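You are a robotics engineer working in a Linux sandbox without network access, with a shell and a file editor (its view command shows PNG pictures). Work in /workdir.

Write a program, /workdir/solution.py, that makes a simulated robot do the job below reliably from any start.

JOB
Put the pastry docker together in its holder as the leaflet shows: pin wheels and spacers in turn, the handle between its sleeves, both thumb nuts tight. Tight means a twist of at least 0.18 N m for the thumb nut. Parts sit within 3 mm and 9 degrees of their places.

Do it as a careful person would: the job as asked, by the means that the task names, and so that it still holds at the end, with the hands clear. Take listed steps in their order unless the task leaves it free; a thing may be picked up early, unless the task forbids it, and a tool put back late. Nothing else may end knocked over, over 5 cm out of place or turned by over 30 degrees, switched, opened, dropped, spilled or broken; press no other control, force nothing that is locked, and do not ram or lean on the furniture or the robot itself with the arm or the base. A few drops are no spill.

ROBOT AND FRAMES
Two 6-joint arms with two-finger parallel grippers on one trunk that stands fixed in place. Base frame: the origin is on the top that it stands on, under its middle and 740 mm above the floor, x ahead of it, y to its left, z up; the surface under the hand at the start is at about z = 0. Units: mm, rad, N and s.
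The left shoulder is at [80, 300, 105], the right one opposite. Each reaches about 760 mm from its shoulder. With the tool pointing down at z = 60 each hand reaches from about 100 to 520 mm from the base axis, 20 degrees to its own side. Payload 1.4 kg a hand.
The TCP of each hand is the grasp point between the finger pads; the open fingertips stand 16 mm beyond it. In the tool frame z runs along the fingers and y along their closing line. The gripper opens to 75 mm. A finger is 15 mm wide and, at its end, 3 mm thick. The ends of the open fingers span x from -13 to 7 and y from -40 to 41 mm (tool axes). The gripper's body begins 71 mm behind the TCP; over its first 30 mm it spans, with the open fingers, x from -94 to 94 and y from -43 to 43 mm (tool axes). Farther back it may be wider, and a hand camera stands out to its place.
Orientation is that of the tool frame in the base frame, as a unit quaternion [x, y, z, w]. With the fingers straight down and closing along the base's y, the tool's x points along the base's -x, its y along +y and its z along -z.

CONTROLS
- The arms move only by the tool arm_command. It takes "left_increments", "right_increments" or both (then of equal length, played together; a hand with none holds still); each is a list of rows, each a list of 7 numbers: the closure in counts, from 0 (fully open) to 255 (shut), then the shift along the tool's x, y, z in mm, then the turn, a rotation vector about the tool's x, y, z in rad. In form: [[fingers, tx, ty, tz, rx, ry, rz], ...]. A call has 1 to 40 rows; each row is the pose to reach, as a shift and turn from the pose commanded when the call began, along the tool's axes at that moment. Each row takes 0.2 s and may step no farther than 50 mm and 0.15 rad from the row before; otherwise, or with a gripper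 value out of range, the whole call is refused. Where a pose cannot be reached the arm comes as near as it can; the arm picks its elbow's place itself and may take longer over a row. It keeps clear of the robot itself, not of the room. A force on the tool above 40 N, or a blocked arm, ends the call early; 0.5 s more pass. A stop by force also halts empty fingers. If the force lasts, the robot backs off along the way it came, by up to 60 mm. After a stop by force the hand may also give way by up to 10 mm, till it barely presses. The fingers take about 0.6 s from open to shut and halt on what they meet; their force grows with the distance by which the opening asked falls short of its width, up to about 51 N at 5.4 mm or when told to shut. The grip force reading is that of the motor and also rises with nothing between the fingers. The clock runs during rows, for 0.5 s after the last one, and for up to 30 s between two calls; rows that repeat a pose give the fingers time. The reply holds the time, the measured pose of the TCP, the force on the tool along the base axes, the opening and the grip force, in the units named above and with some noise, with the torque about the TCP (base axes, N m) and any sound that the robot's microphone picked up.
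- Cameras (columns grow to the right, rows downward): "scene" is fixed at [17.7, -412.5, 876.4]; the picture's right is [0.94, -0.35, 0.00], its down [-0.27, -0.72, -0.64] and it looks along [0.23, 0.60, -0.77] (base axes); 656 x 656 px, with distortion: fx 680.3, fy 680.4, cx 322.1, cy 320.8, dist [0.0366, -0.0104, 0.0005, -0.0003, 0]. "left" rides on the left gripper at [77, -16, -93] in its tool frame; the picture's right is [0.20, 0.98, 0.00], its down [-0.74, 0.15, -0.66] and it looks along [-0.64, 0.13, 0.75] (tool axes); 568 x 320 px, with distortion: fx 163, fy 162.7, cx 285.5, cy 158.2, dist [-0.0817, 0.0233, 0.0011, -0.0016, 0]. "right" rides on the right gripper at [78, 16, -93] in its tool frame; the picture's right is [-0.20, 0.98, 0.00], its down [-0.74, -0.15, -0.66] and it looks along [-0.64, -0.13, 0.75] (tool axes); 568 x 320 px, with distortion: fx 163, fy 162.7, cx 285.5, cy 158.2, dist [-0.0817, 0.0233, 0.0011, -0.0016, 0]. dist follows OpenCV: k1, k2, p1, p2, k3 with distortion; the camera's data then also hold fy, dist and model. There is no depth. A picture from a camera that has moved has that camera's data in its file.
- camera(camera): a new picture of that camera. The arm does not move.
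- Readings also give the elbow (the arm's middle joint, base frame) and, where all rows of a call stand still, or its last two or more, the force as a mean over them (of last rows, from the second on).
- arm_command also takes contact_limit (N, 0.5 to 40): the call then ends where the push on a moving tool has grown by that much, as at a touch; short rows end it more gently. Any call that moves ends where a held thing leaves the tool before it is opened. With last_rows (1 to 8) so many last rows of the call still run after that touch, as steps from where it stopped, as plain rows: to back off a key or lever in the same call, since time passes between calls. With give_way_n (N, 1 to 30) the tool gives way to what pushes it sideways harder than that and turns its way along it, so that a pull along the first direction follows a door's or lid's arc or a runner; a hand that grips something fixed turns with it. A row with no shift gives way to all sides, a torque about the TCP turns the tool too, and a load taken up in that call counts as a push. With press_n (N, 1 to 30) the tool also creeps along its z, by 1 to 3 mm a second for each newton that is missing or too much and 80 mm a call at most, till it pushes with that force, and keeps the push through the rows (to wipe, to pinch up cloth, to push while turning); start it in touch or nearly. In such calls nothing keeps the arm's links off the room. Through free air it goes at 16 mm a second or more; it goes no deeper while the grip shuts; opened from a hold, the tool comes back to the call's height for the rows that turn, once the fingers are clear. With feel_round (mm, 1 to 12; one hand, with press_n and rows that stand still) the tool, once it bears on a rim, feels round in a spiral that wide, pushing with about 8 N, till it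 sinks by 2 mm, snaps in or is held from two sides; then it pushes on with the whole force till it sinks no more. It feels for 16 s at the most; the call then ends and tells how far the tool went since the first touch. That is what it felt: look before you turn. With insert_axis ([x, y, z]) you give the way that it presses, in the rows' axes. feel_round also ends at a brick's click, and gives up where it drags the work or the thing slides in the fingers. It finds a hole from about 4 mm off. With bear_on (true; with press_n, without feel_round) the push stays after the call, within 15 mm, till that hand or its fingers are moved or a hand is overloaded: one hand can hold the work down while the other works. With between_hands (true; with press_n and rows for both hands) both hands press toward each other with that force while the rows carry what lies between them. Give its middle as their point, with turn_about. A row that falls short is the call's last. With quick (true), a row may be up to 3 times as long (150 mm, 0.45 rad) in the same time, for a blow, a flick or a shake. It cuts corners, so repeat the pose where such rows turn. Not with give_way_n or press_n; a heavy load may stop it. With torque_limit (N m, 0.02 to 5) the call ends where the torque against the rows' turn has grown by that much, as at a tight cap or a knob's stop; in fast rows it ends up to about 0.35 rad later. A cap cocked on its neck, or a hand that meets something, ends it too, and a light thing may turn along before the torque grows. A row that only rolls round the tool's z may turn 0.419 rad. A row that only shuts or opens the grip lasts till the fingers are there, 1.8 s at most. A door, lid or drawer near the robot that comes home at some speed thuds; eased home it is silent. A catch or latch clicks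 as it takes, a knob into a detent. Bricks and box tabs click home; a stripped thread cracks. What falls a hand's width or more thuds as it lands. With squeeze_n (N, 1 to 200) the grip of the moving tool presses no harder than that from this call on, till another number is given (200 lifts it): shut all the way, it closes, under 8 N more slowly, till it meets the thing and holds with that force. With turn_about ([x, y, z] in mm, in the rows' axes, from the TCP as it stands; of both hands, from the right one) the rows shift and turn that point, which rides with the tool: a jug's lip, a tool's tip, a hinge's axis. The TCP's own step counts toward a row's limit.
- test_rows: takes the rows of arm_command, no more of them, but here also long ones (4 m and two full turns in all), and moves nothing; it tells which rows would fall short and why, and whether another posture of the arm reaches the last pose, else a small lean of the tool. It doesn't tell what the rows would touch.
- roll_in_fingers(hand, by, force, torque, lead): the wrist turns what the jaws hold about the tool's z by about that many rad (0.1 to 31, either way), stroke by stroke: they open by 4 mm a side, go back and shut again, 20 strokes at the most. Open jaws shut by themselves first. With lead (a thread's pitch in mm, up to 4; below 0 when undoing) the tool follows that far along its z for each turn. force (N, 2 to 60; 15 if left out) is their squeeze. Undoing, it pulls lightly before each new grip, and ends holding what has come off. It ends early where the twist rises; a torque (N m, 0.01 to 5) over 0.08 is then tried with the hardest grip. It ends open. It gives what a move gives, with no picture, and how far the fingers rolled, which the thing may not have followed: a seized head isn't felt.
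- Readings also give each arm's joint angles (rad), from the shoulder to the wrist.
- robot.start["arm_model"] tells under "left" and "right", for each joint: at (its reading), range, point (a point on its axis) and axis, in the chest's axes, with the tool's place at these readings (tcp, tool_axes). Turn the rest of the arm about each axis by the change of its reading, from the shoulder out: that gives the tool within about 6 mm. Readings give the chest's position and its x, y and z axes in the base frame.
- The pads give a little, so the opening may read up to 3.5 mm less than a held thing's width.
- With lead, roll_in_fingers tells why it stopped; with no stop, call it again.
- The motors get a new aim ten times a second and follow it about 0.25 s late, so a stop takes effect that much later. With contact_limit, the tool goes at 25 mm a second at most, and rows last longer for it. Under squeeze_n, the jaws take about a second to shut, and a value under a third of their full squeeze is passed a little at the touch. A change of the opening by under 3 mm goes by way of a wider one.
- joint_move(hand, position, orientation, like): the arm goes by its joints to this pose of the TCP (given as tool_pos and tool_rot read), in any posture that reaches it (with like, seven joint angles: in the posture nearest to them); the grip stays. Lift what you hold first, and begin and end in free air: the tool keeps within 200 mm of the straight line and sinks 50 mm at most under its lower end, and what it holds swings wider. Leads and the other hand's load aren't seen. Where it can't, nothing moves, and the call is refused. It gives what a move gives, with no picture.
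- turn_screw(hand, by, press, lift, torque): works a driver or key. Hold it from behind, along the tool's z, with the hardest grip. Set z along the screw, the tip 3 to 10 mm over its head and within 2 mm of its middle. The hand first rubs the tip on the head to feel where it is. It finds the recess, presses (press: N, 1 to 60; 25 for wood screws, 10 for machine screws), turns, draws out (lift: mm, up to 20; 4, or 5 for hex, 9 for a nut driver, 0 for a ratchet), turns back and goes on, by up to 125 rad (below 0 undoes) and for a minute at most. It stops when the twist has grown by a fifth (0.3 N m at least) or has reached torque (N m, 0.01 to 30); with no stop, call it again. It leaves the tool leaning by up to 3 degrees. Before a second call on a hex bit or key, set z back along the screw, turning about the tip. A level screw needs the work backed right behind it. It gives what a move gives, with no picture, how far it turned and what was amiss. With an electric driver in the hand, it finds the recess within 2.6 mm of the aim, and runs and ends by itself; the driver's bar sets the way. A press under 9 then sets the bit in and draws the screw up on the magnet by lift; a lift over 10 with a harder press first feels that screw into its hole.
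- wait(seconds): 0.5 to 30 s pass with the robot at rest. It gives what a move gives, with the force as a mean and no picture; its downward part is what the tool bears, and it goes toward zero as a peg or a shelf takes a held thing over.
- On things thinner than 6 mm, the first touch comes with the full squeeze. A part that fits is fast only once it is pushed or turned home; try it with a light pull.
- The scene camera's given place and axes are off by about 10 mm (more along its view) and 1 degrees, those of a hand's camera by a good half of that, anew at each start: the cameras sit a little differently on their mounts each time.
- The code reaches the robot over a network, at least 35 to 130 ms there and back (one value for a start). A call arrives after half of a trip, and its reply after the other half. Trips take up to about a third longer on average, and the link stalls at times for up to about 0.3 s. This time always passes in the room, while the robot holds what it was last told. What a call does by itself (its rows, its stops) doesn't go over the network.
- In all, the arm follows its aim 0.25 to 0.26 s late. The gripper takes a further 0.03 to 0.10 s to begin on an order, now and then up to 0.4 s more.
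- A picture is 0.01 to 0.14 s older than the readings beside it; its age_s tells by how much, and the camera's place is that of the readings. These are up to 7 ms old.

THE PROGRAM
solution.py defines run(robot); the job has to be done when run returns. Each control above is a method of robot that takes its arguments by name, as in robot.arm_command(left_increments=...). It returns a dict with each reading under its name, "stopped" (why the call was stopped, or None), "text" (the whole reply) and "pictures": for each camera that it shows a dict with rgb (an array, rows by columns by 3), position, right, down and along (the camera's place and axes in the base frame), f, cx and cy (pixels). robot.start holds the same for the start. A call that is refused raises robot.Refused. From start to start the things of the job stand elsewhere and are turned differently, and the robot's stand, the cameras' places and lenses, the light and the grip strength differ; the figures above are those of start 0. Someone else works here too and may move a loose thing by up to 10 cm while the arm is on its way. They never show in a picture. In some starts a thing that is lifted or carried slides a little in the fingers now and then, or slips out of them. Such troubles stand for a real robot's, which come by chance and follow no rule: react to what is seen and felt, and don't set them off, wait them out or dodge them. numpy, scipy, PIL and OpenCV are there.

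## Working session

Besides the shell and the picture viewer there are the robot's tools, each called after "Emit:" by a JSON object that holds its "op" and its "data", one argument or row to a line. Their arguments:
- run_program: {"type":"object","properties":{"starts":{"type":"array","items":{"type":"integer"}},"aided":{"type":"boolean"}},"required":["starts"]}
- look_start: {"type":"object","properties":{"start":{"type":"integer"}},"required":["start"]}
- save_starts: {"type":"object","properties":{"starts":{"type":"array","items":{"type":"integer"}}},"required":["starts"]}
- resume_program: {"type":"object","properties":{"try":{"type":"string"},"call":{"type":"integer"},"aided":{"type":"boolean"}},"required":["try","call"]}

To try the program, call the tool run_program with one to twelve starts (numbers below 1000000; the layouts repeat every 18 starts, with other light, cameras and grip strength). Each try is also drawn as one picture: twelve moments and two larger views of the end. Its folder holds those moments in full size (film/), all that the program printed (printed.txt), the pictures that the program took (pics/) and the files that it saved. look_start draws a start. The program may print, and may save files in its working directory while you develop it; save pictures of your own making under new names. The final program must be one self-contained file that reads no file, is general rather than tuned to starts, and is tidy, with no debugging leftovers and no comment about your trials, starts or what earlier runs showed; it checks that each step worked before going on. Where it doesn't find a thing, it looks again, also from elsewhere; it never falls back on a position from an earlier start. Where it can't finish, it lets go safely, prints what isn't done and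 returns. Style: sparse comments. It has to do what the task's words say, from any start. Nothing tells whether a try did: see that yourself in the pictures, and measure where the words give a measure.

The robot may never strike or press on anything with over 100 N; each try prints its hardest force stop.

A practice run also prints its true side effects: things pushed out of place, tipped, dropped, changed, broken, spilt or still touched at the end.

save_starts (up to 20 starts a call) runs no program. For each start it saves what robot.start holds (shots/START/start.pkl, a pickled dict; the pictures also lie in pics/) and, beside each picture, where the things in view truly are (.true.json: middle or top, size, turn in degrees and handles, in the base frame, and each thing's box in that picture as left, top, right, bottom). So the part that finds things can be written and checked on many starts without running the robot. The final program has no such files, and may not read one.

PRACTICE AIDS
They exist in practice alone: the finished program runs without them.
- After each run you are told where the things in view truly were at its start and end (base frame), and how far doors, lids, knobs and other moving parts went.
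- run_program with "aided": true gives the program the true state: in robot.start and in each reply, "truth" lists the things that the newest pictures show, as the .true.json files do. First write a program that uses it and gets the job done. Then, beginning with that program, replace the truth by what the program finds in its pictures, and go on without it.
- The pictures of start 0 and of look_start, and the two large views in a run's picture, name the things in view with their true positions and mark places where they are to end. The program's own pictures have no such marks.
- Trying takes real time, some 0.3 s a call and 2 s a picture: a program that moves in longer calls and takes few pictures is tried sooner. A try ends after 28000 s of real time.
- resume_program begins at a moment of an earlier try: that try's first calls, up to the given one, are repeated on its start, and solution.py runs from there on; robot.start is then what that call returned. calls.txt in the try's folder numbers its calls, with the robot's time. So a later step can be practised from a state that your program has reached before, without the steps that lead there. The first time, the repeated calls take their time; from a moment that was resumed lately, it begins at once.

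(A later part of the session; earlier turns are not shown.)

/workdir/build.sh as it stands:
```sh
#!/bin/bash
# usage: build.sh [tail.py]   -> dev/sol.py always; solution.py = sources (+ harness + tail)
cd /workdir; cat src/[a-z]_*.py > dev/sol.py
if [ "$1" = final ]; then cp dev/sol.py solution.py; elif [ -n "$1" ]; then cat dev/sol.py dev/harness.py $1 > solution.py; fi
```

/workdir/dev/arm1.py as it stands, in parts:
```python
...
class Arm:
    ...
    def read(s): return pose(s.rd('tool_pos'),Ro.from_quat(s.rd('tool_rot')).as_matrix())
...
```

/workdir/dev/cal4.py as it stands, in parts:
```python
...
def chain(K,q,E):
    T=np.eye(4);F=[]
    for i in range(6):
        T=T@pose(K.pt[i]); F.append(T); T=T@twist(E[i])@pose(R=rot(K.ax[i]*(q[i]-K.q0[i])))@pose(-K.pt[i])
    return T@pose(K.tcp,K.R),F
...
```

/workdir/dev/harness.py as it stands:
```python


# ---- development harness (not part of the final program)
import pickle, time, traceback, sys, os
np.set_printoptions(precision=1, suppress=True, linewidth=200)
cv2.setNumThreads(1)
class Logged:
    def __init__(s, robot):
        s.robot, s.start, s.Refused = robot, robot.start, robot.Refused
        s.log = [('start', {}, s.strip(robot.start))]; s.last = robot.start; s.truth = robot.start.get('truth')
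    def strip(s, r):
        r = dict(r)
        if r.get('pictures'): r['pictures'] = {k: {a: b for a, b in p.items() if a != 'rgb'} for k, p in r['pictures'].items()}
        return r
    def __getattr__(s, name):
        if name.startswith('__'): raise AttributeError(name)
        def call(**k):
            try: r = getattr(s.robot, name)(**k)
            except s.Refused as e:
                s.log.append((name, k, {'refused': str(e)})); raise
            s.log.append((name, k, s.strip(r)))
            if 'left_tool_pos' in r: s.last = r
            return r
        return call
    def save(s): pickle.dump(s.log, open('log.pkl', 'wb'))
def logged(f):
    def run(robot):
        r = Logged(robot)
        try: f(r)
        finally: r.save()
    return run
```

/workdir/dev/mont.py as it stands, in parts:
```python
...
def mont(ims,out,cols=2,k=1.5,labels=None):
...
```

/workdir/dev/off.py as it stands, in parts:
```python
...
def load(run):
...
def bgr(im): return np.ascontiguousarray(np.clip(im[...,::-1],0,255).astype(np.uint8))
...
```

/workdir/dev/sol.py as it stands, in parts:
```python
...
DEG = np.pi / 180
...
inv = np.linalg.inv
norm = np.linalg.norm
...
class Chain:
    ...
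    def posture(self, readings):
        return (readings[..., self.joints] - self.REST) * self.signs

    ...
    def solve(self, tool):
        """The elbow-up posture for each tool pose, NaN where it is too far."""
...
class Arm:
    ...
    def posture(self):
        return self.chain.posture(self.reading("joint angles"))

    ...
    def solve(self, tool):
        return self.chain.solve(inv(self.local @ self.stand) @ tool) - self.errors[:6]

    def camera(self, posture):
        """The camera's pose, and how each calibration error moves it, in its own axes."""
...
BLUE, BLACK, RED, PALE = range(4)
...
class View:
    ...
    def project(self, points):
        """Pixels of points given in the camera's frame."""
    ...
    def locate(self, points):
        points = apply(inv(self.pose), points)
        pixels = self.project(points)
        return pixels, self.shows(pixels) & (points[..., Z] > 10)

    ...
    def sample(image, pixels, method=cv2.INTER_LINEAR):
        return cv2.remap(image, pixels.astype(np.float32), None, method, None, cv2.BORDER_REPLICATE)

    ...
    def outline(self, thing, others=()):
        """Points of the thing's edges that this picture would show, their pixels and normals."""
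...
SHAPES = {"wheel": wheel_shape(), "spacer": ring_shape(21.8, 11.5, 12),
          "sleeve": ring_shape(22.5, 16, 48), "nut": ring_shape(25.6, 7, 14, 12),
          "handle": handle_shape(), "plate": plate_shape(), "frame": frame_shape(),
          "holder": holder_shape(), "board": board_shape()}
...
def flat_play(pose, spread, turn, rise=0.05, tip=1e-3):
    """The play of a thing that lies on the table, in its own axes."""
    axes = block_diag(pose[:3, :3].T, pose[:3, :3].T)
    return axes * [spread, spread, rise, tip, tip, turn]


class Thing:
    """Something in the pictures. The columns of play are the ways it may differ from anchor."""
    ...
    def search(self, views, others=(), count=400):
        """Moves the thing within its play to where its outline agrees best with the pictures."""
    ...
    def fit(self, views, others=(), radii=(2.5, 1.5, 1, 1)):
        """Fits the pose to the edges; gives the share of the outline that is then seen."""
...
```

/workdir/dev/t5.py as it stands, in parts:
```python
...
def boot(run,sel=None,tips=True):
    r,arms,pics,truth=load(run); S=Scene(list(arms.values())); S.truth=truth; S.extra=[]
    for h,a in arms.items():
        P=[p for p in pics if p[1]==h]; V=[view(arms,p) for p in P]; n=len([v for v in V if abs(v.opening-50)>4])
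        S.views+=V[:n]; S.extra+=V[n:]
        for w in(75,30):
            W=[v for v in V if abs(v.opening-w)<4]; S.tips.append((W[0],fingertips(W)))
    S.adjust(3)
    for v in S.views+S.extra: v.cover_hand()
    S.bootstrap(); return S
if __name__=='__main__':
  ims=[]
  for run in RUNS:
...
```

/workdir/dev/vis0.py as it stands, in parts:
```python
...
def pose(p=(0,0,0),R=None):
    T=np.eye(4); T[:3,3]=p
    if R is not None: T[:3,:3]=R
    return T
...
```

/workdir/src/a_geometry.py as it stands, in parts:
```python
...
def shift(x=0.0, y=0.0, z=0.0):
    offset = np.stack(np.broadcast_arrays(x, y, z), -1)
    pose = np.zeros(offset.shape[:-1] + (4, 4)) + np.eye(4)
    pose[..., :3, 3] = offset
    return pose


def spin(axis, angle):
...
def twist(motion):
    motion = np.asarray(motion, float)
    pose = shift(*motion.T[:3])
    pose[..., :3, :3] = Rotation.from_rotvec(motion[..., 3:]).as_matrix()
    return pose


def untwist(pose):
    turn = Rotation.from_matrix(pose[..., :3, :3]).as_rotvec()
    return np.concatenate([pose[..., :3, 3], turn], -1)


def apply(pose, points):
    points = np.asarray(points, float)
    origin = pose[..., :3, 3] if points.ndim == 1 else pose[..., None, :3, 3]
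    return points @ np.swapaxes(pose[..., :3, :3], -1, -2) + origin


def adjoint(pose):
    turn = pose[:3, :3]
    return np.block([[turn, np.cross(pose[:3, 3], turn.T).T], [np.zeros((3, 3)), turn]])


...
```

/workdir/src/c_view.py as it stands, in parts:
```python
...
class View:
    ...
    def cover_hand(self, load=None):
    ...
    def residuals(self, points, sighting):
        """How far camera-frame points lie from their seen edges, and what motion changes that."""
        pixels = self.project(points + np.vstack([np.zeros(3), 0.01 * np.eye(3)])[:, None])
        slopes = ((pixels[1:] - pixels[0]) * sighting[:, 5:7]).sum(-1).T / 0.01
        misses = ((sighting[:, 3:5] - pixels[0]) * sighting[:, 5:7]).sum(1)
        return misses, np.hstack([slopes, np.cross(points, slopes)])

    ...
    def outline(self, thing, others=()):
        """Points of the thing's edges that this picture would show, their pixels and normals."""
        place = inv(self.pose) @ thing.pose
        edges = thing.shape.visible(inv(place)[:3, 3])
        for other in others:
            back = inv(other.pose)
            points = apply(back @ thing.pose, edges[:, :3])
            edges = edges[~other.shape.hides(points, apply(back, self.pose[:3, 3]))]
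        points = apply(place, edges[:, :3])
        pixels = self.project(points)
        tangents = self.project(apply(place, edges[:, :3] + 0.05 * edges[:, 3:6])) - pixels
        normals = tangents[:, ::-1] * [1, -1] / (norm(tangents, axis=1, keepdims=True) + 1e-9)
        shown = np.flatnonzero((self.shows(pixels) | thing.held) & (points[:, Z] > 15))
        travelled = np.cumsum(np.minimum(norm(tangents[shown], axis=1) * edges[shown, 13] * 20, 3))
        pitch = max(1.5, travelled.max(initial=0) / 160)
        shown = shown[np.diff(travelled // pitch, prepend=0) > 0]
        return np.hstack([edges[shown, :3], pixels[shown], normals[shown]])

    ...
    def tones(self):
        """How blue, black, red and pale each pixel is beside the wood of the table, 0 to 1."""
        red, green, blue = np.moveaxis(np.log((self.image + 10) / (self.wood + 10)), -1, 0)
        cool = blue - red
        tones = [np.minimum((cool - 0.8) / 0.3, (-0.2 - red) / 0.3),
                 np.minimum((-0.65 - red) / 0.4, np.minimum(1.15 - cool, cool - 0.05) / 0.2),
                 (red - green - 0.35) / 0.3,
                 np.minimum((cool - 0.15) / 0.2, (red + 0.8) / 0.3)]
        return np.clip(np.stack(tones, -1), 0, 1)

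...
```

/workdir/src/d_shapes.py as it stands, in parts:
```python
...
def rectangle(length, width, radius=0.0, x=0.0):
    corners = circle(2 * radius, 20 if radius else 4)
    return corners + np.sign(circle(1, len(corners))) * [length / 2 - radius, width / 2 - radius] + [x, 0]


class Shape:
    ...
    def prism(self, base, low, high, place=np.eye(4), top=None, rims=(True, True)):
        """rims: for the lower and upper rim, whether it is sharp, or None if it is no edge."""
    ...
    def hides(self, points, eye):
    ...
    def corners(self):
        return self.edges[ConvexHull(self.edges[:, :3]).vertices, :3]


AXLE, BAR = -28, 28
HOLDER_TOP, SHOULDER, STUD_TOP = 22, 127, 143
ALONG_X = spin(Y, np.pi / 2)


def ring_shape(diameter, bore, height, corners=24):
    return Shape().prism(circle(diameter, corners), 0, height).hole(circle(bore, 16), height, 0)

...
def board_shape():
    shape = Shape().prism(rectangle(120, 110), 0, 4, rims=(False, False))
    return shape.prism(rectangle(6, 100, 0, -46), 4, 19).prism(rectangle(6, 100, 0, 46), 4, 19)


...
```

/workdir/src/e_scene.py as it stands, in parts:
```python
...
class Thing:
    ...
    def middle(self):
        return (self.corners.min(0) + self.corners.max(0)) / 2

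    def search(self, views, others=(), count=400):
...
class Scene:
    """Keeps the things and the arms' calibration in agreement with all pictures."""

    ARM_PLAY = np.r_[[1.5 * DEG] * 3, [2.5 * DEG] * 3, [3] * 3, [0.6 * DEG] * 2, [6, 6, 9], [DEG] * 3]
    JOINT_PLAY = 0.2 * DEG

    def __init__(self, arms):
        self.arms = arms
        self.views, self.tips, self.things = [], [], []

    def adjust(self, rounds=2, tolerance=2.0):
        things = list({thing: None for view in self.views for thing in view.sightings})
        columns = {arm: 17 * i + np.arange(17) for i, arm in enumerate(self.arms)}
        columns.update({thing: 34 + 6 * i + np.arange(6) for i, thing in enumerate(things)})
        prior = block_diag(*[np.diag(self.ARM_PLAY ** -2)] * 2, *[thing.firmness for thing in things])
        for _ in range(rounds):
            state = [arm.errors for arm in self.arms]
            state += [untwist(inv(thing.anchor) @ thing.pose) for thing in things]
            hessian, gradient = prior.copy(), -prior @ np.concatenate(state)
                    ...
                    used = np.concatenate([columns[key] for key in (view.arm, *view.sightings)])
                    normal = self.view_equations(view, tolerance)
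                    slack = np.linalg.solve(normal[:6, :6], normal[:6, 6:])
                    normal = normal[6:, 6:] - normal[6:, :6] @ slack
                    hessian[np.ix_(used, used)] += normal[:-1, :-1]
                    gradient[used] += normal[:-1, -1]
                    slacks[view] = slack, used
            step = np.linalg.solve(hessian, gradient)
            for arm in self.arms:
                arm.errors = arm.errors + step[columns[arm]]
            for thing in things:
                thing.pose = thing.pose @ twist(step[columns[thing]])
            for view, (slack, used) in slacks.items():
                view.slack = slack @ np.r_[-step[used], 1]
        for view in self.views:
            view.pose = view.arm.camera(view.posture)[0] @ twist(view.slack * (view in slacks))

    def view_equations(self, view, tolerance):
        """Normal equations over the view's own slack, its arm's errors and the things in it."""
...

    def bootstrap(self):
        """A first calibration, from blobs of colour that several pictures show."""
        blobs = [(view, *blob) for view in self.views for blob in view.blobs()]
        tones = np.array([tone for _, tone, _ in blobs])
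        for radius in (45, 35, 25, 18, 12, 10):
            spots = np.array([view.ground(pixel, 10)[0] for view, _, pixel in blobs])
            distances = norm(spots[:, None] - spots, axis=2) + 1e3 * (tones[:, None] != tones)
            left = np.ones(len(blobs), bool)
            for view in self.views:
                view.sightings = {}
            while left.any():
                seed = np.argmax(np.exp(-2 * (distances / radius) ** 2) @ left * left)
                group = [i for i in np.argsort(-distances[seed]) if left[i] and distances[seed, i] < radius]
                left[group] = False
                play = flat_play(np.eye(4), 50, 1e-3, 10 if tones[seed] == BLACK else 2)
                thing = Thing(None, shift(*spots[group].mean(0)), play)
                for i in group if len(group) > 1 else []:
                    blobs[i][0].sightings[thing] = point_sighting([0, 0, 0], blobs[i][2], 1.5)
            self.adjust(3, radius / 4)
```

```bash
cd /workdir; cat > src/f_find.py <<'E'


# Finding things

CELL = 2.5
MAP = np.stack(np.meshgrid(np.arange(20, 690, CELL), np.arange(-720, 940, CELL), 10.0,
                           indexing="ij"), -1)[:, :, 0]
ON_SIDE = spin(X, -np.pi / 2)
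TONES = {"wheel": PALE, "spacer": BLUE, "sleeve": BLACK, "nut": BLACK, "handle": RED,
         "plate": PALE, "frame": PALE, "holder": PALE, "board": PALE}
ROUND = ("wheel", "spacer", "sleeve", "nut")
RESTS = {"wheel": [shift()], "holder": [shift()], "board": [shift()],
         "spacer": [shift(), shift(0, -6, 11) @ ON_SIDE],
         "sleeve": [shift(), shift(0, -24, 11.3) @ ON_SIDE],
         "nut": [shift(), shift(0, -7, 12.4) @ ON_SIDE],
         "handle": [shift(-59), shift(-59, -12, 12) @ ON_SIDE],
         "plate": [shift(z=13), shift()],
         "frame": [shift(0, -64, 15) @ spin(X, -94.8 * DEG) @ spin(Z, turn) for turn in (0, np.pi)]}


class TopMap:
    """The tones of the table top as a set of pictures shows it."""

    def __init__(self, views):
        self.views = views
        self.tones = np.zeros(MAP.shape[:2] + (4,), np.float32)
        self.weight = np.full(MAP.shape[:2], 1e-4, np.float32)
        for view in views:
            pixels, seen = view.locate(MAP)
            weight = seen * (view.pose[Z, 3] / norm(MAP - view.pose[:3, 3], axis=2)) ** 5
            self.tones += weight[..., None] * view.sample(view.tones(), pixels)
            self.weight += weight
        self.tones /= self.weight[..., None]

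    def proposals(self, kind, rest, allowed):
        """Poses at which the map has the kind's tone and form, the best first."""
        corners, tones = apply(rest, SHAPES[kind].corners), self.tones[..., TONES[kind]]
        size = int(norm(corners[:, :2], axis=1).max() / CELL) + 8
        upright = kind in ROUND and rest[Z, Z] > 0.9
        yaws = np.arange(0, np.pi, 4 if upright else 10 * DEG)
        scores = []
        for yaw in yaws:
            inside = footprint(apply(spin(Z, yaw), corners)[:, :2] / CELL + size, (2 * size + 1,) * 2)
            around = grown(inside, 6) - grown(inside, 2)
            scores.append(cv2.filter2D(tones, -1, inside / inside.sum() - around / around.sum()))
        best = np.max(scores, 0) * allowed
        peaks = np.argwhere((best == cv2.dilate(best, np.ones((9, 9)))) & (best > 0.2))
        yaws = yaws[np.argmax(scores, 0)]
        return [shift(*MAP[row, column, :2]) @ spin(Z, yaws[row, column])
                for row, column in sorted(peaks, key=lambda peak: -best[tuple(peak)])]

    def examine(self, kind, pose, others):
        """A thing of this kind fitted near the pose, with the support that the pictures give it."""
        fixed_turn = kind in ("spacer", "sleeve") and pose[Z, Z] > 0.9
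        turn = 1e-3 if fixed_turn else 0.25 if kind in ROUND else 0.07
        thing = Thing(kind, pose, flat_play(pose, 4, turn))
        views = best_views(self.views, thing)
        thing.support = 0
        if views:
            thing.search(views, others)
            thing.support = thing.fit(views, others)
        return thing

    def candidates(self, kind, count, allowed, others, fallen):
        poses = []
        for rest in RESTS[kind] if fallen else RESTS[kind][:kind != "frame"]:
            turns = (0, np.pi) if kind in ("handle", "frame") else (0,)
            for spot in self.proposals(kind, rest, allowed)[:count + 4]:
                if kind == "holder":
                    turns = [np.pi * (spot[Y, X] > 0)]
                poses += [spot @ spin(Z, turn) @ rest for turn in turns]
        for board in others:
            if kind == "frame" and board.kind == "board":
                poses += [board.pose @ spin(Z, turn * np.pi / 2) @ shift(0, -72, 24) @ ON_SIDE
                          @ spin(Z, flip) for turn in range(4) for flip in (0, np.pi)]
        return [self.examine(kind, pose, others) for pose in poses]


def footprint(corners, size):
    mask = np.zeros(size, np.float32)
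    rim = cv2.convexHull((corners[:, ::-1] * 16).round().astype(np.int32))
    return cv2.fillConvexPoly(mask, rim, 1, shift=4)


def grown(mask, cells):
    return cv2.dilate(mask, cv2.getStructuringElement(cv2.MORPH_ELLIPSE, (2 * cells + 1,) * 2))


def best_views(views, thing, count=5):
    corners, middle = thing.corners, thing.middle
    sharpness = [view.locate(corners)[1].mean() ** 3 * view.pose[Z, 3]
                 / norm(view.pose[:3, 3] - middle) ** 2 for view in views]
    return [views[i] for i in np.argsort(sharpness)[::-1][:count]
            if sharpness[i] > 0.4 * max(sharpness) and sharpness[i] > 3e-4]
E
./build.sh; cd dev; cat > t9.py <<'E'
from off import *
NAMES={'pin wheel':'wheel','spacer ring':'spacer','long sleeve':'sleeve','thumb nut':'nut','cheek plate':'plate','docker frame':'frame','docker handle':'handle','drying board':'board'}
COUNT=dict(holder=1,board=1,frame=1,plate=1,handle=1,wheel=5,spacer=4,sleeve=2,nut=2)
if __name__=='__main__':
 for run in sys.argv[1:]:
    S=pickle.load(open(f'/tmp/boot{run}.pkl','rb')); t=time.time(); M=TopMap(S.views); print(run,'map %.1f'%(time.time()-t))
    al=(MAP[...,0]>65)&(MAP[...,0]<660); oth=[]
    for k,n in COUNT.items():
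        t=time.time(); C=M.candidates(k,n,al,oth,False); T=np.array([x['centre'] for x in S.truth if NAMES.get(x['name'])==k]+[[0,0,0]]); C.sort(key=lambda c:-c.support)
        if k=='board': oth=C[:1]
        print(' ',k,'%.1fs'%(time.time()-t),' '.join('%.2f:%.0f'%(c.support,min(99,norm(T[:,:2]-c.middle[:2],axis=1).min())) for c in C))
E
python3 t9.py 22.0 22.1 23.4 23.7
```

```text
22.0 map 2.4
  holder 1.8s 0.80:99 0.34:99 0.29:99 0.26:99 0.24:99
  board 1.7s 0.34:99 0.29:99 0.27:99 0.21:99 0.17:99
  frame 2.6s 0.58:5 0.52:3 0.50:12 0.50:11 0.18:11 0.18:17 0.18:4 0.14:15
  plate 1.3s 0.65:5 0.32:99 0.30:99 0.24:99 0.18:99
  handle 1.0s 0.77:5 0.40:5
  wheel 2.1s 0.89:4 0.86:5 0.82:4 0.80:4 0.78:4 0.23:99 0.21:99 0.20:99 0.15:99
  spacer 0.3s 0.96:5 0.94:5 0.92:5 0.90:5
  sleeve 0.6s 0.30:60 0.28:99 0.23:79 0.21:99 0.16:99 0.10:99
  nut 0.5s 0.87:5 0.71:5 0.20:99 0.18:99 0.13:99 0.07:99
22.1 map 1.8
  holder 1.1s 0.77:99 0.25:99 0.24:99 0.15:99 0.11:99
  board 1.3s 0.37:18 0.26:99 0.25:99 0.17:99 0.15:99
  frame 2.3s 0.54:15 0.54:15 0.37:39 0.28:35 0.15:39 0.13:31 0.13:30 0.11:17
  plate 1.3s 0.78:25 0.34:99 0.28:99 0.21:99 0.17:99
  handle 0.8s 0.51:14 0.31:16
  wheel 2.3s 0.92:27 0.88:23 0.86:29 0.66:28 0.23:99 0.21:99 0.17:99 0.16:99 0.14:99
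  spacer 0.5s 0.93:23 0.90:25 0.86:27 0.75:20
  sleeve 0.8s 0.64:24 0.25:99 0.23:43 0.17:99 0.16:99 0.14:99
  nut 0.7s 0.85:22 0.74:21 0.32:79 0.22:99 0.12:99 0.09:99
23.4 map 2.3
  holder 1.7s 0.74:99 0.36:99 0.28:99 0.19:99 0.13:99
  board 1.5s 0.49:99 0.38:99 0.25:99 0.15:99 0.14:99
  frame 2.6s 0.57:11 0.57:10 0.38:7 0.34:8 0.22:11 0.22:9 0.21:3 0.20:6
  plate 1.1s 0.86:16 0.33:99 0.30:99 0.28:99 0.26:99
  handle 1.0s 0.65:7 0.34:7
  wheel 2.6s 0.62:19 0.61:20 0.58:20 0.51:15 0.40:24 0.21:99 0.19:99 0.18:99 0.18:99
  spacer 0.5s 0.67:14 0.62:24 0.60:19 0.57:23
  sleeve 1.0s 0.62:11 0.32:99 0.28:99 0.25:99 0.24:99 0.09:99
  nut 0.8s 0.74:11 0.50:8 0.42:99 0.30:99 0.21:99 0.10:99
23.7 map 2.2
  holder 1.7s 0.70:99 0.33:99 0.32:99 0.29:99 0.25:99
  board 1.4s 0.45:4 0.32:99 0.28:99 0.22:99 0.15:99
  frame 2.5s 0.49:3 0.44:3 0.41:12 0.34:13 0.19:8 0.19:6 0.18:6 0.18:9
  plate 1.2s 0.66:5 0.34:99 0.31:99 0.30:99 0.21:99
  handle 1.0s 0.57:2 0.24:1
  wheel 2.3s 0.80:9 0.80:5 0.73:6 0.61:9 0.53:6 0.23:88 0.20:99 0.16:99 0.15:99
  spacer 0.5s 0.92:4 0.88:6 0.79:9 0.62:10
  sleeve 0.9s 0.31:99 0.27:99 0.25:99 0.22:99 0.20:62 0.16:99
  nut 0.6s 0.91:5 0.82:4 0.32:99 0.21:99 0.20:99 0.14:99
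```

```bash
cd /workdir/dev; cat >> off.py <<'E'
def overlay(v,things,k=3,box=None,others=()):
    im=cv2.resize(bgr(v.rgb),None,fx=k,fy=k,interpolation=cv2.INTER_CUBIC)
    for t in things:
        for u in (v.outline(t,[o for o in others if o is not t])[:,3:5]+.5)*k-.5:
            x,y=int(round(u[0])),int(round(u[1])); im[max(0,y):y+2,max(0,x):x+2]=(0,255,0)
    if box is not None:
        u=(v.locate(np.array(box[0],float))[0]*k).astype(int).clip(0,[568*k,320*k]); r=box[1]*k; im=np.pad(im,((r,r),(r,r),(0,0)))[u[1]:u[1]+2*r,u[0]:u[0]+2*r]
    return im
E
cat > t10.py <<'E'
from t9 import *
ims=[]
for run in ['22.0','23.4']:
    S=pickle.load(open(f'/tmp/boot{run}.pkl','rb')); M=TopMap(S.views); al=(MAP[...,0]>65)&(MAP[...,0]<660)
    ims.append((M.tones[::-1,::-1][:,100:,[0,3,1]]*255).astype(np.uint8))
    if run=='23.4':
        b=max(M.candidates('board',1,al,[],False),key=lambda c:c.support); f=max(M.candidates('frame',1,al,[b],False),key=lambda c:c.support)
        print(untwist(inv(b.pose)@f.pose))
        V=sorted(S.views+S.extra,key=lambda v:-v.locate(b.corners)[1].mean()**3/norm(v.pose[:3,3]-b.middle))[:6]
        ov=[overlay(v,[b,f],3,(b.middle,80),[f]) for v in V]
mont(ov,'../v/b.png',3,1); mont(ims,'../v/a.png',2,1.4)
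E
python3 t10.py
```

```text
[71.8 -2.3 24.  -1.2 -1.2  1.2]
```

View /workdir/v/a.png

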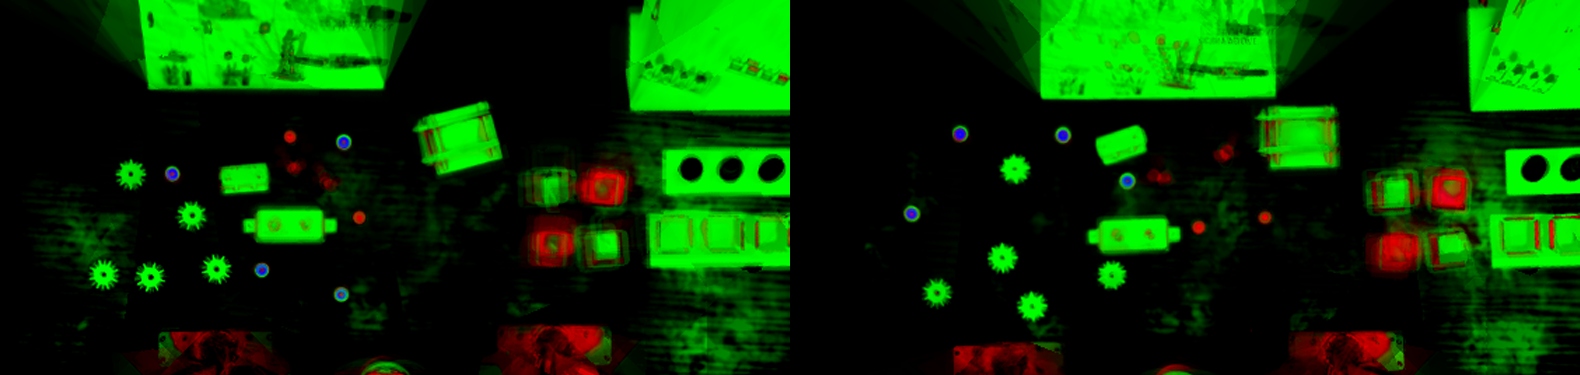

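View /workdir/v/b.png

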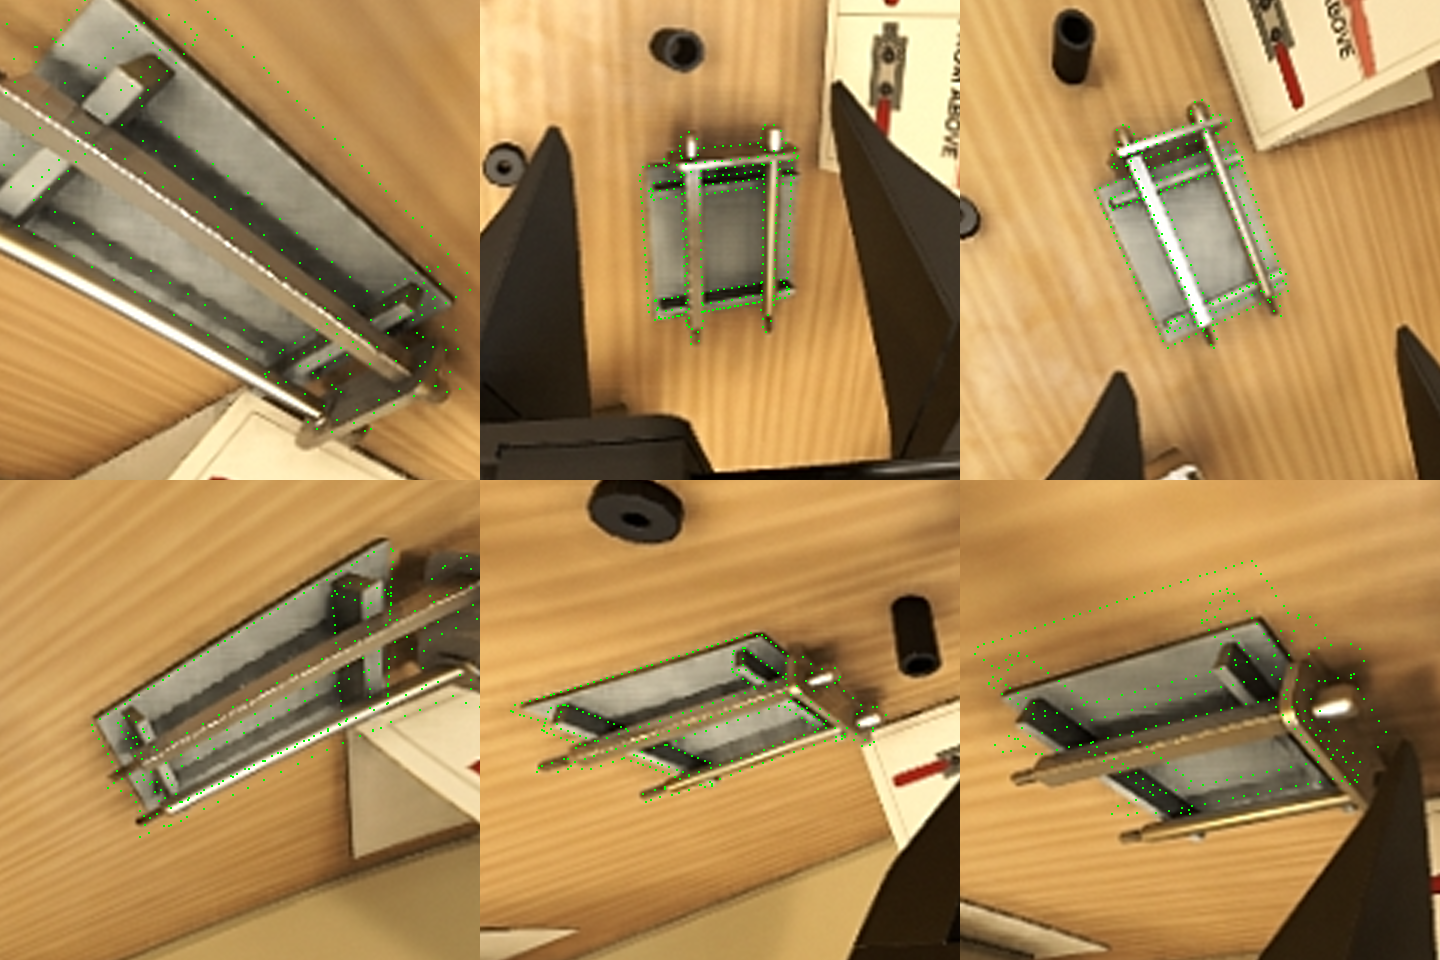

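```bash
cd /workdir; python3 - <<'E'
s=open('src/c_view.py').read()
s=s.replace('''        tones = [np.minimum((cool - 0.8) / 0.3, (-0.2 - red) / 0.3),
                 np.minimum((-0.65 - red) / 0.4, np.minimum(1.15 - cool, cool - 0.05) / 0.2),''','''        unshaded = np.maximum((cool - 0.05) / 0.2, (-1 - red) / 0.3)
        tones = [np.minimum((cool - 0.8) / 0.3, (-0.2 - red) / 0.3),
                 np.min([(-0.65 - red) / 0.4, (1.15 - cool) / 0.2, unshaded], 0),''')
s=s.replace('''        for other in others:
            back = inv(other.pose)
            points = apply(back @ thing.pose, edges[:, :3])
            edges = edges[~other.shape.hides(points, apply(back, self.pose[:3, 3]))]
''','''        eye = self.pose[:3, 3]
        for other in others:
            if other is not thing and other.may_hide(thing, eye):
                back = inv(other.pose)
                points = apply(back @ thing.pose, edges[:, :3])
                edges = edges[~other.shape.hides(points, apply(back, eye))]
''')
open('src/c_view.py','w').write(s)
s=open('src/d_shapes.py').read()
s=s.replace('''.vertices, :3]
''','''.vertices, :3]

    @functools.cached_property
    def centre(self):
        return (self.corners.min(0) + self.corners.max(0)) / 2

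    @functools.cached_property
    def radius(self):
        return norm(self.corners - self.centre, axis=1).max()
''')
open('src/d_shapes.py','w').write(s)
s=open('src/e_scene.py').read()
s=s.replace('''        return (self.corners.min(0) + self.corners.max(0)) / 2
''','''        return apply(self.pose, self.shape.centre)

    def may_hide(self, other, eye):
        near, far = self.middle - eye, other.middle - eye
        share = min(near @ far / (far @ far), 1)
        return norm(near - share * far) < self.shape.radius + share * other.shape.radius
''')
a=s.index('    def adjust(self'); b=s.index('    def bootstrap')
s=s[:a]+'''    def adjust(self, views, rounds, tolerance):
        """Bundle adjustment of these views, the things in them and, at first, the calibration."""
        arms = [] if self.calibrated else self.arms
        things = list({thing: None for view in views for thing in view.sightings})
        sizes = [17] * len(arms) + [6] * len(things)
        columns = dict(zip(arms + things, np.split(np.arange(sum(sizes)), np.cumsum(sizes))))
        prior = block_diag(*[np.diag(self.ARM_PLAY ** -2) for _ in arms],
                           *[thing.firmness for thing in things])
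        slacks = {}
        for _ in range(rounds if things else 0):
            state = [arm.errors for arm in arms]
            state += [untwist(inv(thing.anchor) @ thing.pose) for thing in things]
            hessian, gradient = prior.copy(), -prior @ np.concatenate(state)
            for view, sighting in self.tips if arms else []:
                misses, slopes = view.residuals(apply(inv(view.arm.mount), sighting[:, :3]), sighting)
                slopes, used = -slopes * sighting[:, 7:], columns[view.arm][11:]
                hessian[np.ix_(used, used)] += slopes.T @ slopes
                gradient[used] += slopes.T @ (misses * sighting[:, 7])
            for view in views:
                if view.sightings:
                    used = np.concatenate([columns[key] for key in (view.arm, *view.sightings)
                                           if key in columns])
                    normal = self.view_equations(view, tolerance)
                    slack = np.linalg.solve(normal[:6, :6], normal[:6, 6:])
                    normal = normal[6:, 6:] - normal[6:, :6] @ slack
                    hessian[np.ix_(used, used)] += normal[:-1, :-1]
                    gradient[used] += normal[:-1, -1]
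                    slacks[view] = slack, used
            step = np.linalg.solve(hessian, gradient)
            for arm in arms:
                arm.errors = arm.errors + step[columns[arm]]
            for thing in things:
                thing.pose = thing.pose @ twist(step[columns[thing]])
            for view, (slack, used) in slacks.items():
                view.slack = slack @ np.r_[-step[used], 1]
        for view in views:
            view.slack = view.slack * (view in slacks)
            view.pose = view.arm.camera(view.posture)[0] @ twist(view.slack)

    def view_equations(self, view, tolerance):
        """Normal equations over the view's own slack, its arm's errors and the things in it."""
        pose, effects = view.arm.camera(view.posture)
        back = inv(pose @ twist(view.slack))
        sightings = list(view.sightings.values())
        owner = np.repeat(np.arange(len(sightings)), [len(each) for each in sightings])
        places = [back @ thing.pose for thing in view.sightings]
        points = np.vstack([apply(place, each[:, :3]) for place, each in zip(places, sightings)])
        misses, slopes = view.residuals(points, np.vstack(sightings))
        weights = np.vstack(sightings)[:, 7] / (1 + (misses / tolerance) ** 2)
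        rows = [-slopes] if self.calibrated else [-slopes, -slopes @ effects]
        rows += [slopes @ adjoint(place) * (owner == i)[:, None] for i, place in enumerate(places)]
        rows = np.column_stack(rows + [misses - slopes @ view.slack]) * weights[:, None]
        normal = rows.T @ rows
        normal[:6, :6] += inv(self.wobble(effects) @ self.wobble(effects).T)
        return normal

    @staticmethod
    def wobble(effects):
        """The ways in which a camera may stand off its calibrated pose."""
        return np.hstack([effects[:, :6] * 0.2 * DEG, np.diag([0.3] * 3 + [0.001] * 3)])

    def register(self, views, radii):
        """Adjusts to the edges of the known things."""
        for radius in radii:
            for view in views:
                view.sightings = {}
                for thing in self.things:
                    near = norm(thing.middle - view.pose[:3, 3]) < 560
                    if near and view.locate(thing.corners)[1].mean() > 0.3:
                        outline = view.outline(thing, self.things)
                        if len(outline) > 12:
                            view.sightings[thing] = view.sighting(outline, radius)
            self.adjust(views, 2, radius)

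'''+s[b:]
s=s.replace('''    JOINT_PLAY = 0.2 * DEG
''','').replace('''        self.views, self.tips, self.things = [], [], []
''','''        self.views, self.tips, self.things = [], [], []
        self.calibrated = False
''').replace("self.adjust(3, radius / 4)","self.adjust(self.views, 3, radius / 4)")
s=s.replace('''        blobs = [(view, *blob)''','''        for arm in self.arms:
            for _ in range(3):
                rows = [view.residuals(apply(inv(arm.mount), sighting[:, :3]), sighting)
                        for view, sighting in self.tips if view.arm is arm]
                misses, slopes = map(np.concatenate, zip(*rows))
                arm.errors[11:14] -= np.linalg.lstsq(slopes[:, :3], misses, rcond=None)[0]
        for view in self.views:
            view.pose = view.arm.camera(view.posture)[0]
            view.cover_hand()
        blobs = [(view, *blob)''')
open('src/e_scene.py','w').write(s)
s=open('src/f_find.py').read()
s=s.replace('''                          @ spin(Z, flip) for turn in range(4) for flip in (0, np.pi)]''','''                          for turn in range(4)]''')
s=s.replace('''            turns = (0, np.pi) if kind in ("handle", "frame") else (0,)
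''','''            turns = {"handle": (0, np.pi), "frame": (0, np.pi), "board": (0, np.pi / 2)}.get(kind, (0,))
''')
open('src/f_find.py','w').write(s)
s=open('src/d_shapes.py').read()
s=s.replace('''rectangle(120, 110), 0, 4, rims''','''rectangle(120, 110), 0, 3, rims''').replace("rectangle(6, 100, 0, -46), 4, 19).prism(rectangle(6, 100, 0, 46), 4, 19)","rectangle(8, 96, 0, -46), 3, 19).prism(rectangle(8, 96, 0, 46), 3, 19)")
open('src/d_shapes.py','w').write(s)
s=open('dev/t5.py').read()
s=s.replace('''    S.adjust(3)
    for v in S.views+S.extra: v.cover_hand()
    S.bootstrap(); return S''','''    S.bootstrap()
    for v in S.extra: v.cover_hand(); v.pose=v.arm.camera(v.posture)[0]
    return S''')
open('dev/t5.py','w').write(s)
E
./build.sh; cd dev; cat > t11.py <<'E'
from t9 import *
from t5 import boot
def align(S):
    A=[];B=[]
    for th in S.things:
        T=np.array([x['centre'] for x in S.truth if NAMES.get(x['name'])==th.kind]+[[9e3,0,0]],float); d=norm(T[:,:2]-th.middle[:2],axis=1)
        if d.min()<40 and th.kind!='board': A.append(th.middle[0]+1j*th.middle[1]); B.append(T[d.argmin()]@[1,1j,0])
    A=np.array(A);B=np.array(B); k=np.vdot(A-A.mean(),B-B.mean())/np.vdot(A-A.mean(),A-A.mean()); r=k/abs(k); e=(A-A.mean())*r+B.mean()-B
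    return 'n%d rot %.2f scale %.4f org %s rms %.2f max %.1f'%(len(A),np.degrees(np.angle(k)),abs(k),np.round(B.mean()-A.mean()*r,1),np.sqrt(np.mean(abs(e)**2)),abs(e).max())
if __name__=='__main__':
 for run in sys.argv[1:]:
    t=time.time(); S=boot(run); M=TopMap(S.views); print(run,'map %.1f'%(time.time()-t))
    al=(MAP[...,0]>65)&(MAP[...,0]<660); o=''
    for k,n in COUNT.items():
        C=M.candidates(k,n,al,S.things,False); C.sort(key=lambda c:-c.support); o+=' '+k+':'+','.join('%.0f'%(c.support*100) for c in C[:n+1])
        S.things+=[c for c in C[:n] if c.support>.35]
    print(o,'%.1f'%(time.time()-t)); print('  ',align(S))
    for th in S.things: th.anchor=th.pose; th.play=flat_play(th.pose,20,.1 if th.kind not in('spacer','sleeve') else 1e-3)
    S.register(S.views,(2.5,1.5,1,.8)); print('  ',align(S),'%.1f'%(time.time()-t))
    for a in S.arms:
        print('  ',a.side,np.degrees(a.errors[:6]),a.errors[6:9],np.degrees(a.errors[9:11]),a.errors[11:14],np.degrees(a.errors[14:]),np.concatenate([v.residuals(apply(inv(a.mount),s[:,:3]),s)[0] for v,s in S.tips if v.arm is a])); a.robot=None
    for v in S.views+S.extra: v.__dict__.pop('image',0); v.__dict__.pop('field',0)
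    pickle.dump(S,open(f'/tmp/reg{run}.pkl','wb'))
E
python3 t11.py 22.0 22.1 23.2 23.3 > /tmp/o1 & python3 t11.py 23.4 23.5 23.6 23.7 > /tmp/o2; wait; cat /tmp/o1 /tmp/o2
```

```text
22.0 map 9.1
 holder:72,39 board:41,34 frame:42,42 plate:69,35 handle:61,35 wheel:84,80,78,78,77,36 spacer:94,89,86,85 sleeve:88,82,27 nut:84,69,52 21.2
   n16 rot -0.21 scale 0.9967 org (-5.5+1j) rms 1.32 max 2.1
   n16 rot -0.35 scale 0.9982 org (-6+1.1j) rms 0.53 max 0.9 27.5
   left [ 0.4  0.2 -0.1 -0.8 -0.6  0.1] [ 0.3  0.7 -0.3] [ 0.2 -0.6] [-1.7  6.5  9.5] [0.2 0.4 0.3] [ 0.2  0.3 -0.2  0.1 -0.6 -0.2  0.6  0.2]
   right [-0.7 -0.3  0.2 -2.1  2.1  0.3] [-0.3 -0.9  1.2] [-0.4  0. ] [ 1.  -0.4 -7.2] [-0.8  0.1  0.1] [ 0.1  0.   0.  -0.  -0.6 -0.1  0.4 -0.2]
22.1 map 7.4
 holder:80,28 board:48,44 frame:50,32 plate:84,37 handle:58,32 wheel:90,88,86,67,35,34 spacer:91,89,84,80 sleeve:80,53,24 nut:85,82,55 19.0
   n15 rot 1.56 scale 0.9938 org (-12.2-0j) rms 1.52 max 2.9
   n15 rot 1.77 scale 0.9972 org (-10.5-0.8j) rms 0.68 max 1.2 24.5
   left [-1.  -0.2 -0.8 -3.7 -2.9  0.9] [-0.9  2.6 -0.7] [ 0.4 -0.3] [ 3.9 -3.5 -0.7] [-0.1  0.1 -0.5] [ 0.6  0.6 -0.5  0.2 -0.4 -0.   0.2  0.2]
   right [-0.9  1.4 -0.8  1.  -2.5  1.8] [ 1.  -2.5  1.2] [ 0.  -0.6] [-1.5  7.2  4.8] [-0.3  0.1  0.3] [ 0.4  0.3  0.2 -0.3 -0.4  0.3  0.4 -0.3]
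23.2 map 9.1
 holder:56,19 board:27,27 frame: plate:60,51 handle:60,37 wheel:69,65,64,63,52,30 spacer:66,64,62,53 sleeve:61,52,30 nut:79,63,55 20.5
   n15 rot 0.40 scale 0.9926 org (13.6-1j) rms 1.92 max 4.3
   n15 rot -0.21 scale 0.9974 org (10.5+1.8j) rms 0.69 max 1.2 26.3
   left [ 0.5  0.6  0.4  2.5 -2.5 -4.5] [ 0.2  1.8 -0.8] [-0.  -1.1] [ 5.7 -1.4  4.1] [-0.4 -0.8 -0.2] [ 0.5  0.3 -0.8  0.5 -0.9 -0.2  0.5  0.5]
   right [ 0.1  1.5  0.4  2.  -0.1  1. ] [-0.2 -2.1  2.3] [ 0.6 -0.9] [-1.7  2.9  6.4] [-0.6  0.1 -0.3] [ 0.1 -0.2 -0.1  0.2 -0.7 -0.   0.5 -0.2]
23.3 map 8.9
 holder:71,28 board:45,34 frame:52,39 plate:75,49 handle:69,32 wheel:81,72,71,71,69,29 spacer:89,85,78,74 sleeve:76,65,30 nut:88,86,45 22.0
   n16 rot 0.71 scale 0.9928 org (2.7+0.8j) rms 1.77 max 3.3
   n16 rot 0.58 scale 0.9960 org (3.2+1.4j) rms 0.97 max 1.8 28.6
   left [-0.5  0.6 -0.1  0.3 -0.4  1.8] [ 0.1  1.8 -0.8] [ 0.1 -1. ] [ 5.4  4.  18.6] [-0.2  0.1  0. ] [ 0.1 -0.1 -0.8  0.8 -0.8 -0.   0.3  0.5]
   right [-0.7  0.7 -0.2  2.5 -0.5 -0.4] [ 0.2 -1.9 -0.1] [-0.2 -0.6] [2.  2.3 2.9] [-0.8 -0.3  0.5] [ 0.6  0.1 -0.5  0.8 -0.4  0.6  0.3 -0.3]
23.4 map 9.7
 holder:74,34 board:39,37 frame:59,43 plate:86,43 handle:73,34 wheel:67,62,60,59,39,30 spacer:86,62,60,58 sleeve:71,68,28 nut:83,75,50 20.6
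   n16 rot -1.54 scale 0.9940 org (10.2+2.4j) rms 1.68 max 3.6
   n16 rot -1.76 scale 0.9974 org (10+2j) rms 0.79 max 1.3 27.1
   left [ 2.   0.3  0.8  5.1 -0.5  1.3] [ 2.1  3.6 -0.5] [-0.1 -0.6] [ 3.7 -4.2 -1.7] [ 1.  -0.2  0.4] [ 0.3  0.1 -1.2  1.1 -0.9 -0.3  0.2  0.7]
   right [ 1.5  0.8 -0.2  0.5  1.4 -1.6] [-2.  -4.3  0.9] [ 0.  -0.7] [-2.9 -5.8 -1. ] [-0.5 -0.3 -0. ] [ 0.6  0.3 -0.8  1.  -0.5  0.2  0.7  0.2]
23.5 map 7.1
 holder:70,32 board:46,32 frame:49,40 plate:70,29 handle:65,29 wheel:89,79,77,71,56,34 spacer:86,79,72,59 sleeve:67,56,25 nut:75,55,54 18.0
   n16 rot -0.89 scale 0.9910 org (0.4-2.3j) rms 2.40 max 4.5
   n16 rot -1.10 scale 0.9951 org (-1.2-0.9j) rms 1.29 max 2.0 23.4
   left [ 1.5  0.7 -0.5  2.4 -1.1  0.4] [ 1.   2.7 -1.1] [ 0.1 -0.8] [0.1 2.  8.9] [-0.6  0.5 -0.3] [ 0.6  0.7 -0.8  0.4 -0.5  0.3  0.3  0.5]
   right [ 0.7  0.8 -0.4 -0.1 -0.3  0.2] [-0.9 -2.7  1. ] [-0. -0.] [  3.4  -6.6 -24.2] [-0.1  0.  -0.3] [ 0.1  0.4  0.2 -0.3 -0.5 -0.1  0.5 -0.2]
23.6 map 8.7
 holder:71,38 board:50,41 frame:47,38 plate:76,35 handle:66,29 wheel:87,76,76,76,71,34 spacer:91,91,87,77 sleeve:69,61,33 nut:70,70,54 21.5
   n16 rot -0.79 scale 0.9896 org (-3.4+0.9j) rms 2.62 max 4.8
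   n16 rot -1.08 scale 0.9951 org (-3.8+2j) rms 1.25 max 2.3 28.6
   left [ 1.   0.7 -0.4  1.3  0.3  1.8] [ 1.1  1.5 -1.9] [ 0.3 -0.9] [ 2.6  2.1 -4.6] [-0.7 -0.2  0.5] [ 0.1 -0.2 -0.9  0.7 -0.8 -0.1  0.1  0.7]
   right [ 0.7  0.7 -1.1 -0.8  0.9  3.8] [-1.3 -1.7 -0.6] [-0.4 -0.6] [-2.2 -7.   1. ] [-0.5 -0.   1. ] [ 0.6  0.5 -0.5  0.6 -0.2  0.2  0.2 -0.3]
23.7 map 7.7
 holder:80,31 board:55,39 frame:51,38 plate:67,33 handle:56,28 wheel:81,78,76,69,65,31 spacer:89,83,75,65 sleeve:78,72,30 nut:92,83,57 20.2
   n16 rot -0.72 scale 0.9956 org (1.4+0.6j) rms 1.52 max 3.2
   n16 rot -0.78 scale 0.9960 org (0.7-0.2j) rms 1.02 max 1.8 27.0
   left [0.7 1.  0.1 1.6 0.3 0.9] [ 0.7  2.5 -0.7] [-0.1 -1.1] [ 4.4 -2.  12.3] [-0.1  0.1  0.2] [ 0.2  0.2 -0.8  0.8 -0.5 -0.   0.1  0.5]
   right [ 0.6  1.1 -0.6  0.2  0.4 -2.2] [-0.9 -3.   0.8] [-0.2 -0.9] [-5.5 -3.1  3.4] [0.1 0.2 0.4] [ 0.7  0.5 -0.4  0.5 -0.1  0.2  0.4 -0.2]
```

```bash
cd /workdir/dev; cat > t12.py <<'E'
from t11 import *
rows=[]
for run in RUNS:
    S=pickle.load(open(f'/tmp/reg{run}.pkl','rb')); S.calibrated=True
    for th in S.things: th.anchor=th.pose; th.play=flat_play(th.pose,.5,.005)
    o=''
    for v in S.extra:
        v.pose=v.arm.camera(v.posture)[0]; v.cover_hand()
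        S.register([v],(5,3,2,1.2,.8)); sh=[]
        for th,s in v.sightings.items(): sh.append(np.mean((abs(v.residuals(apply(inv(v.pose)@th.pose,s[:,:3]),s)[0])<.7)*s[:,7]**2))
        for th in S.things: th.pose=th.anchor
        T0=v.arm.camera(v.posture)[0]@inv(v.arm.mount); T1=v.pose@inv(v.arm.mount); d=T1[:3,3]-T0[:3,3]; az=v.posture[0]; d=spin(Z,-az)[:3,:3]@d
        rows.append([*d,np.degrees(norm(v.slack[3:])),np.mean(sh),len(sh),norm(T0[:2,3]-v.arm.chain.base[:2]),T0[2,3]])
R=np.array(rows); np.set_printoptions(precision=2); print(len(R),R.mean(0),R.std(0)); print(np.percentile(R[:,4],[2,10,30,50,90]))
g=R[R[:,4]>.5]; A=np.c_[np.ones(len(g)),(g[:,6]-300)/100,(g[:,7]-80)/100]; k=np.linalg.lstsq(A,g[:,:3],rcond=None)[0]; print(k,(g[:,:3]-A@k).std(0)); print(R[R[:,4]<.5])
E
time python3 t12.py
```

```text
111 [  0.26  -0.19  -0.36   0.28    nan   7.46 364.89  96.01] [  0.73   1.06   0.74   0.15    nan   3.27 104.65  38.87]
[nan nan nan nan nan]
[[ 0.22 -0.4  -0.41]
 [ 0.11  0.19 -0.08]
 [-0.2   0.36  0.54]] [0.71 1.03 0.65]
[[ -0.26   0.36  -1.56   0.47   0.4    3.   421.96  86.14]
 [  0.55   1.47  -1.41   0.13   0.49  11.   440.41  78.61]
 [  1.33   1.49   2.2    0.57   0.5   10.   514.37  75.49]]
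numpy/_core/fromnumeric.py:3860: RuntimeWarning: Mean of empty slice.
  return _methods._mean(a, axis=axis, dtype=dtype,
numpy/_core/_methods.py:144: RuntimeWarning: invalid value encountered in scalar divide
  ret = ret.dtype.type(ret / rcount)

real	0m39.040s
user	0m37.804s
sys	0m0.425s
```

```bash
cd /workdir/dev; cat > t13.py <<'E'
from t11 import *
from scipy.optimize import least_squares
obs=[]
for run in RUNS:
    S=pickle.load(open(f'/tmp/reg{run}.pkl','rb')); tips=S.tips; S.tips=[]; m0=[a.errors.copy() for a in S.arms]
    for v in S.extra: v.pose=v.arm.camera(v.posture)[0]; v.cover_hand()
    S.register(S.views+S.extra,(3,1.5,1,.8)); print(run,align(S),*[(a.errors-m)[11:14] for a,m in zip(S.arms,m0)])
    for v,s in tips: obs.append((v,inv(v.arm.mount),s[::2]))
def res(p):
    return np.concatenate([(v.project(apply(b,[[p[0],np.sign(r[1])*(v.opening/2*p[3]+p[1])+p[4],p[2]]]))[0]-r[3:5]) for v,b,s in obs for r in s])
for fix in(1,0):
    r=least_squares(lambda p:np.r_[res(p),(p[3]-1)*1e3*fix],[7,1,15,1,0]); print(r.x.round(2).tolist(),res(r.x).std())
E
time python3 t13.py
```

```text
22.0 n16 rot -0.37 scale 0.9976 org (-6.2-0.2j) rms 0.59 max 0.9 [ 0.1  0.8 -1.5] [-0.1  0.2 -0.5]
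22.1 n15 rot 1.72 scale 0.9978 org (-10.6-0.4j) rms 0.58 max 1.0 [ 0.3  0.7 -0.4] [ 1.   1.5 -1.6]
23.2 n15 rot -0.11 scale 0.9977 org (11.4+2.1j) rms 0.61 max 1.1 [-0.1  1.7 -2.9] [ 0.3  1.6 -1.4]
23.3 n16 rot 0.66 scale 0.9972 org (4+1.7j) rms 0.77 max 1.7 [-1.4  1.6 -1.2] [-0.8  2.9 -0.6]
23.4 n16 rot -1.68 scale 0.9983 org (11.1+2j) rms 0.59 max 1.0 [-2.2  1.4 -1.5] [ 0.3  3.2 -2.3]
23.5 n16 rot -1.17 scale 0.9963 org (-0.8+0.4j) rms 1.04 max 1.8 [ 0.5  2.3 -1.4] [2.1 2.1 1.6]
23.6 n16 rot -1.00 scale 0.9978 org (-2.6+2.5j) rms 0.66 max 1.1 [-2.2  1.2 -0.4] [-1.8  2.7 -0.7]
23.7 n16 rot -0.75 scale 0.9980 org (2+0.1j) rms 0.60 max 1.1 [-1.3  1.9 -1.1] [ 1.3  2.2 -1. ]
[4.32, 1.66, 15.74, 1.0, -0.23] 1.07757449002655
[4.36, 1.68, 15.68, 1.0, -0.23] 1.0775117487235986
real	1m15.560s
user	1m13.476s
sys	0m0.812s
```

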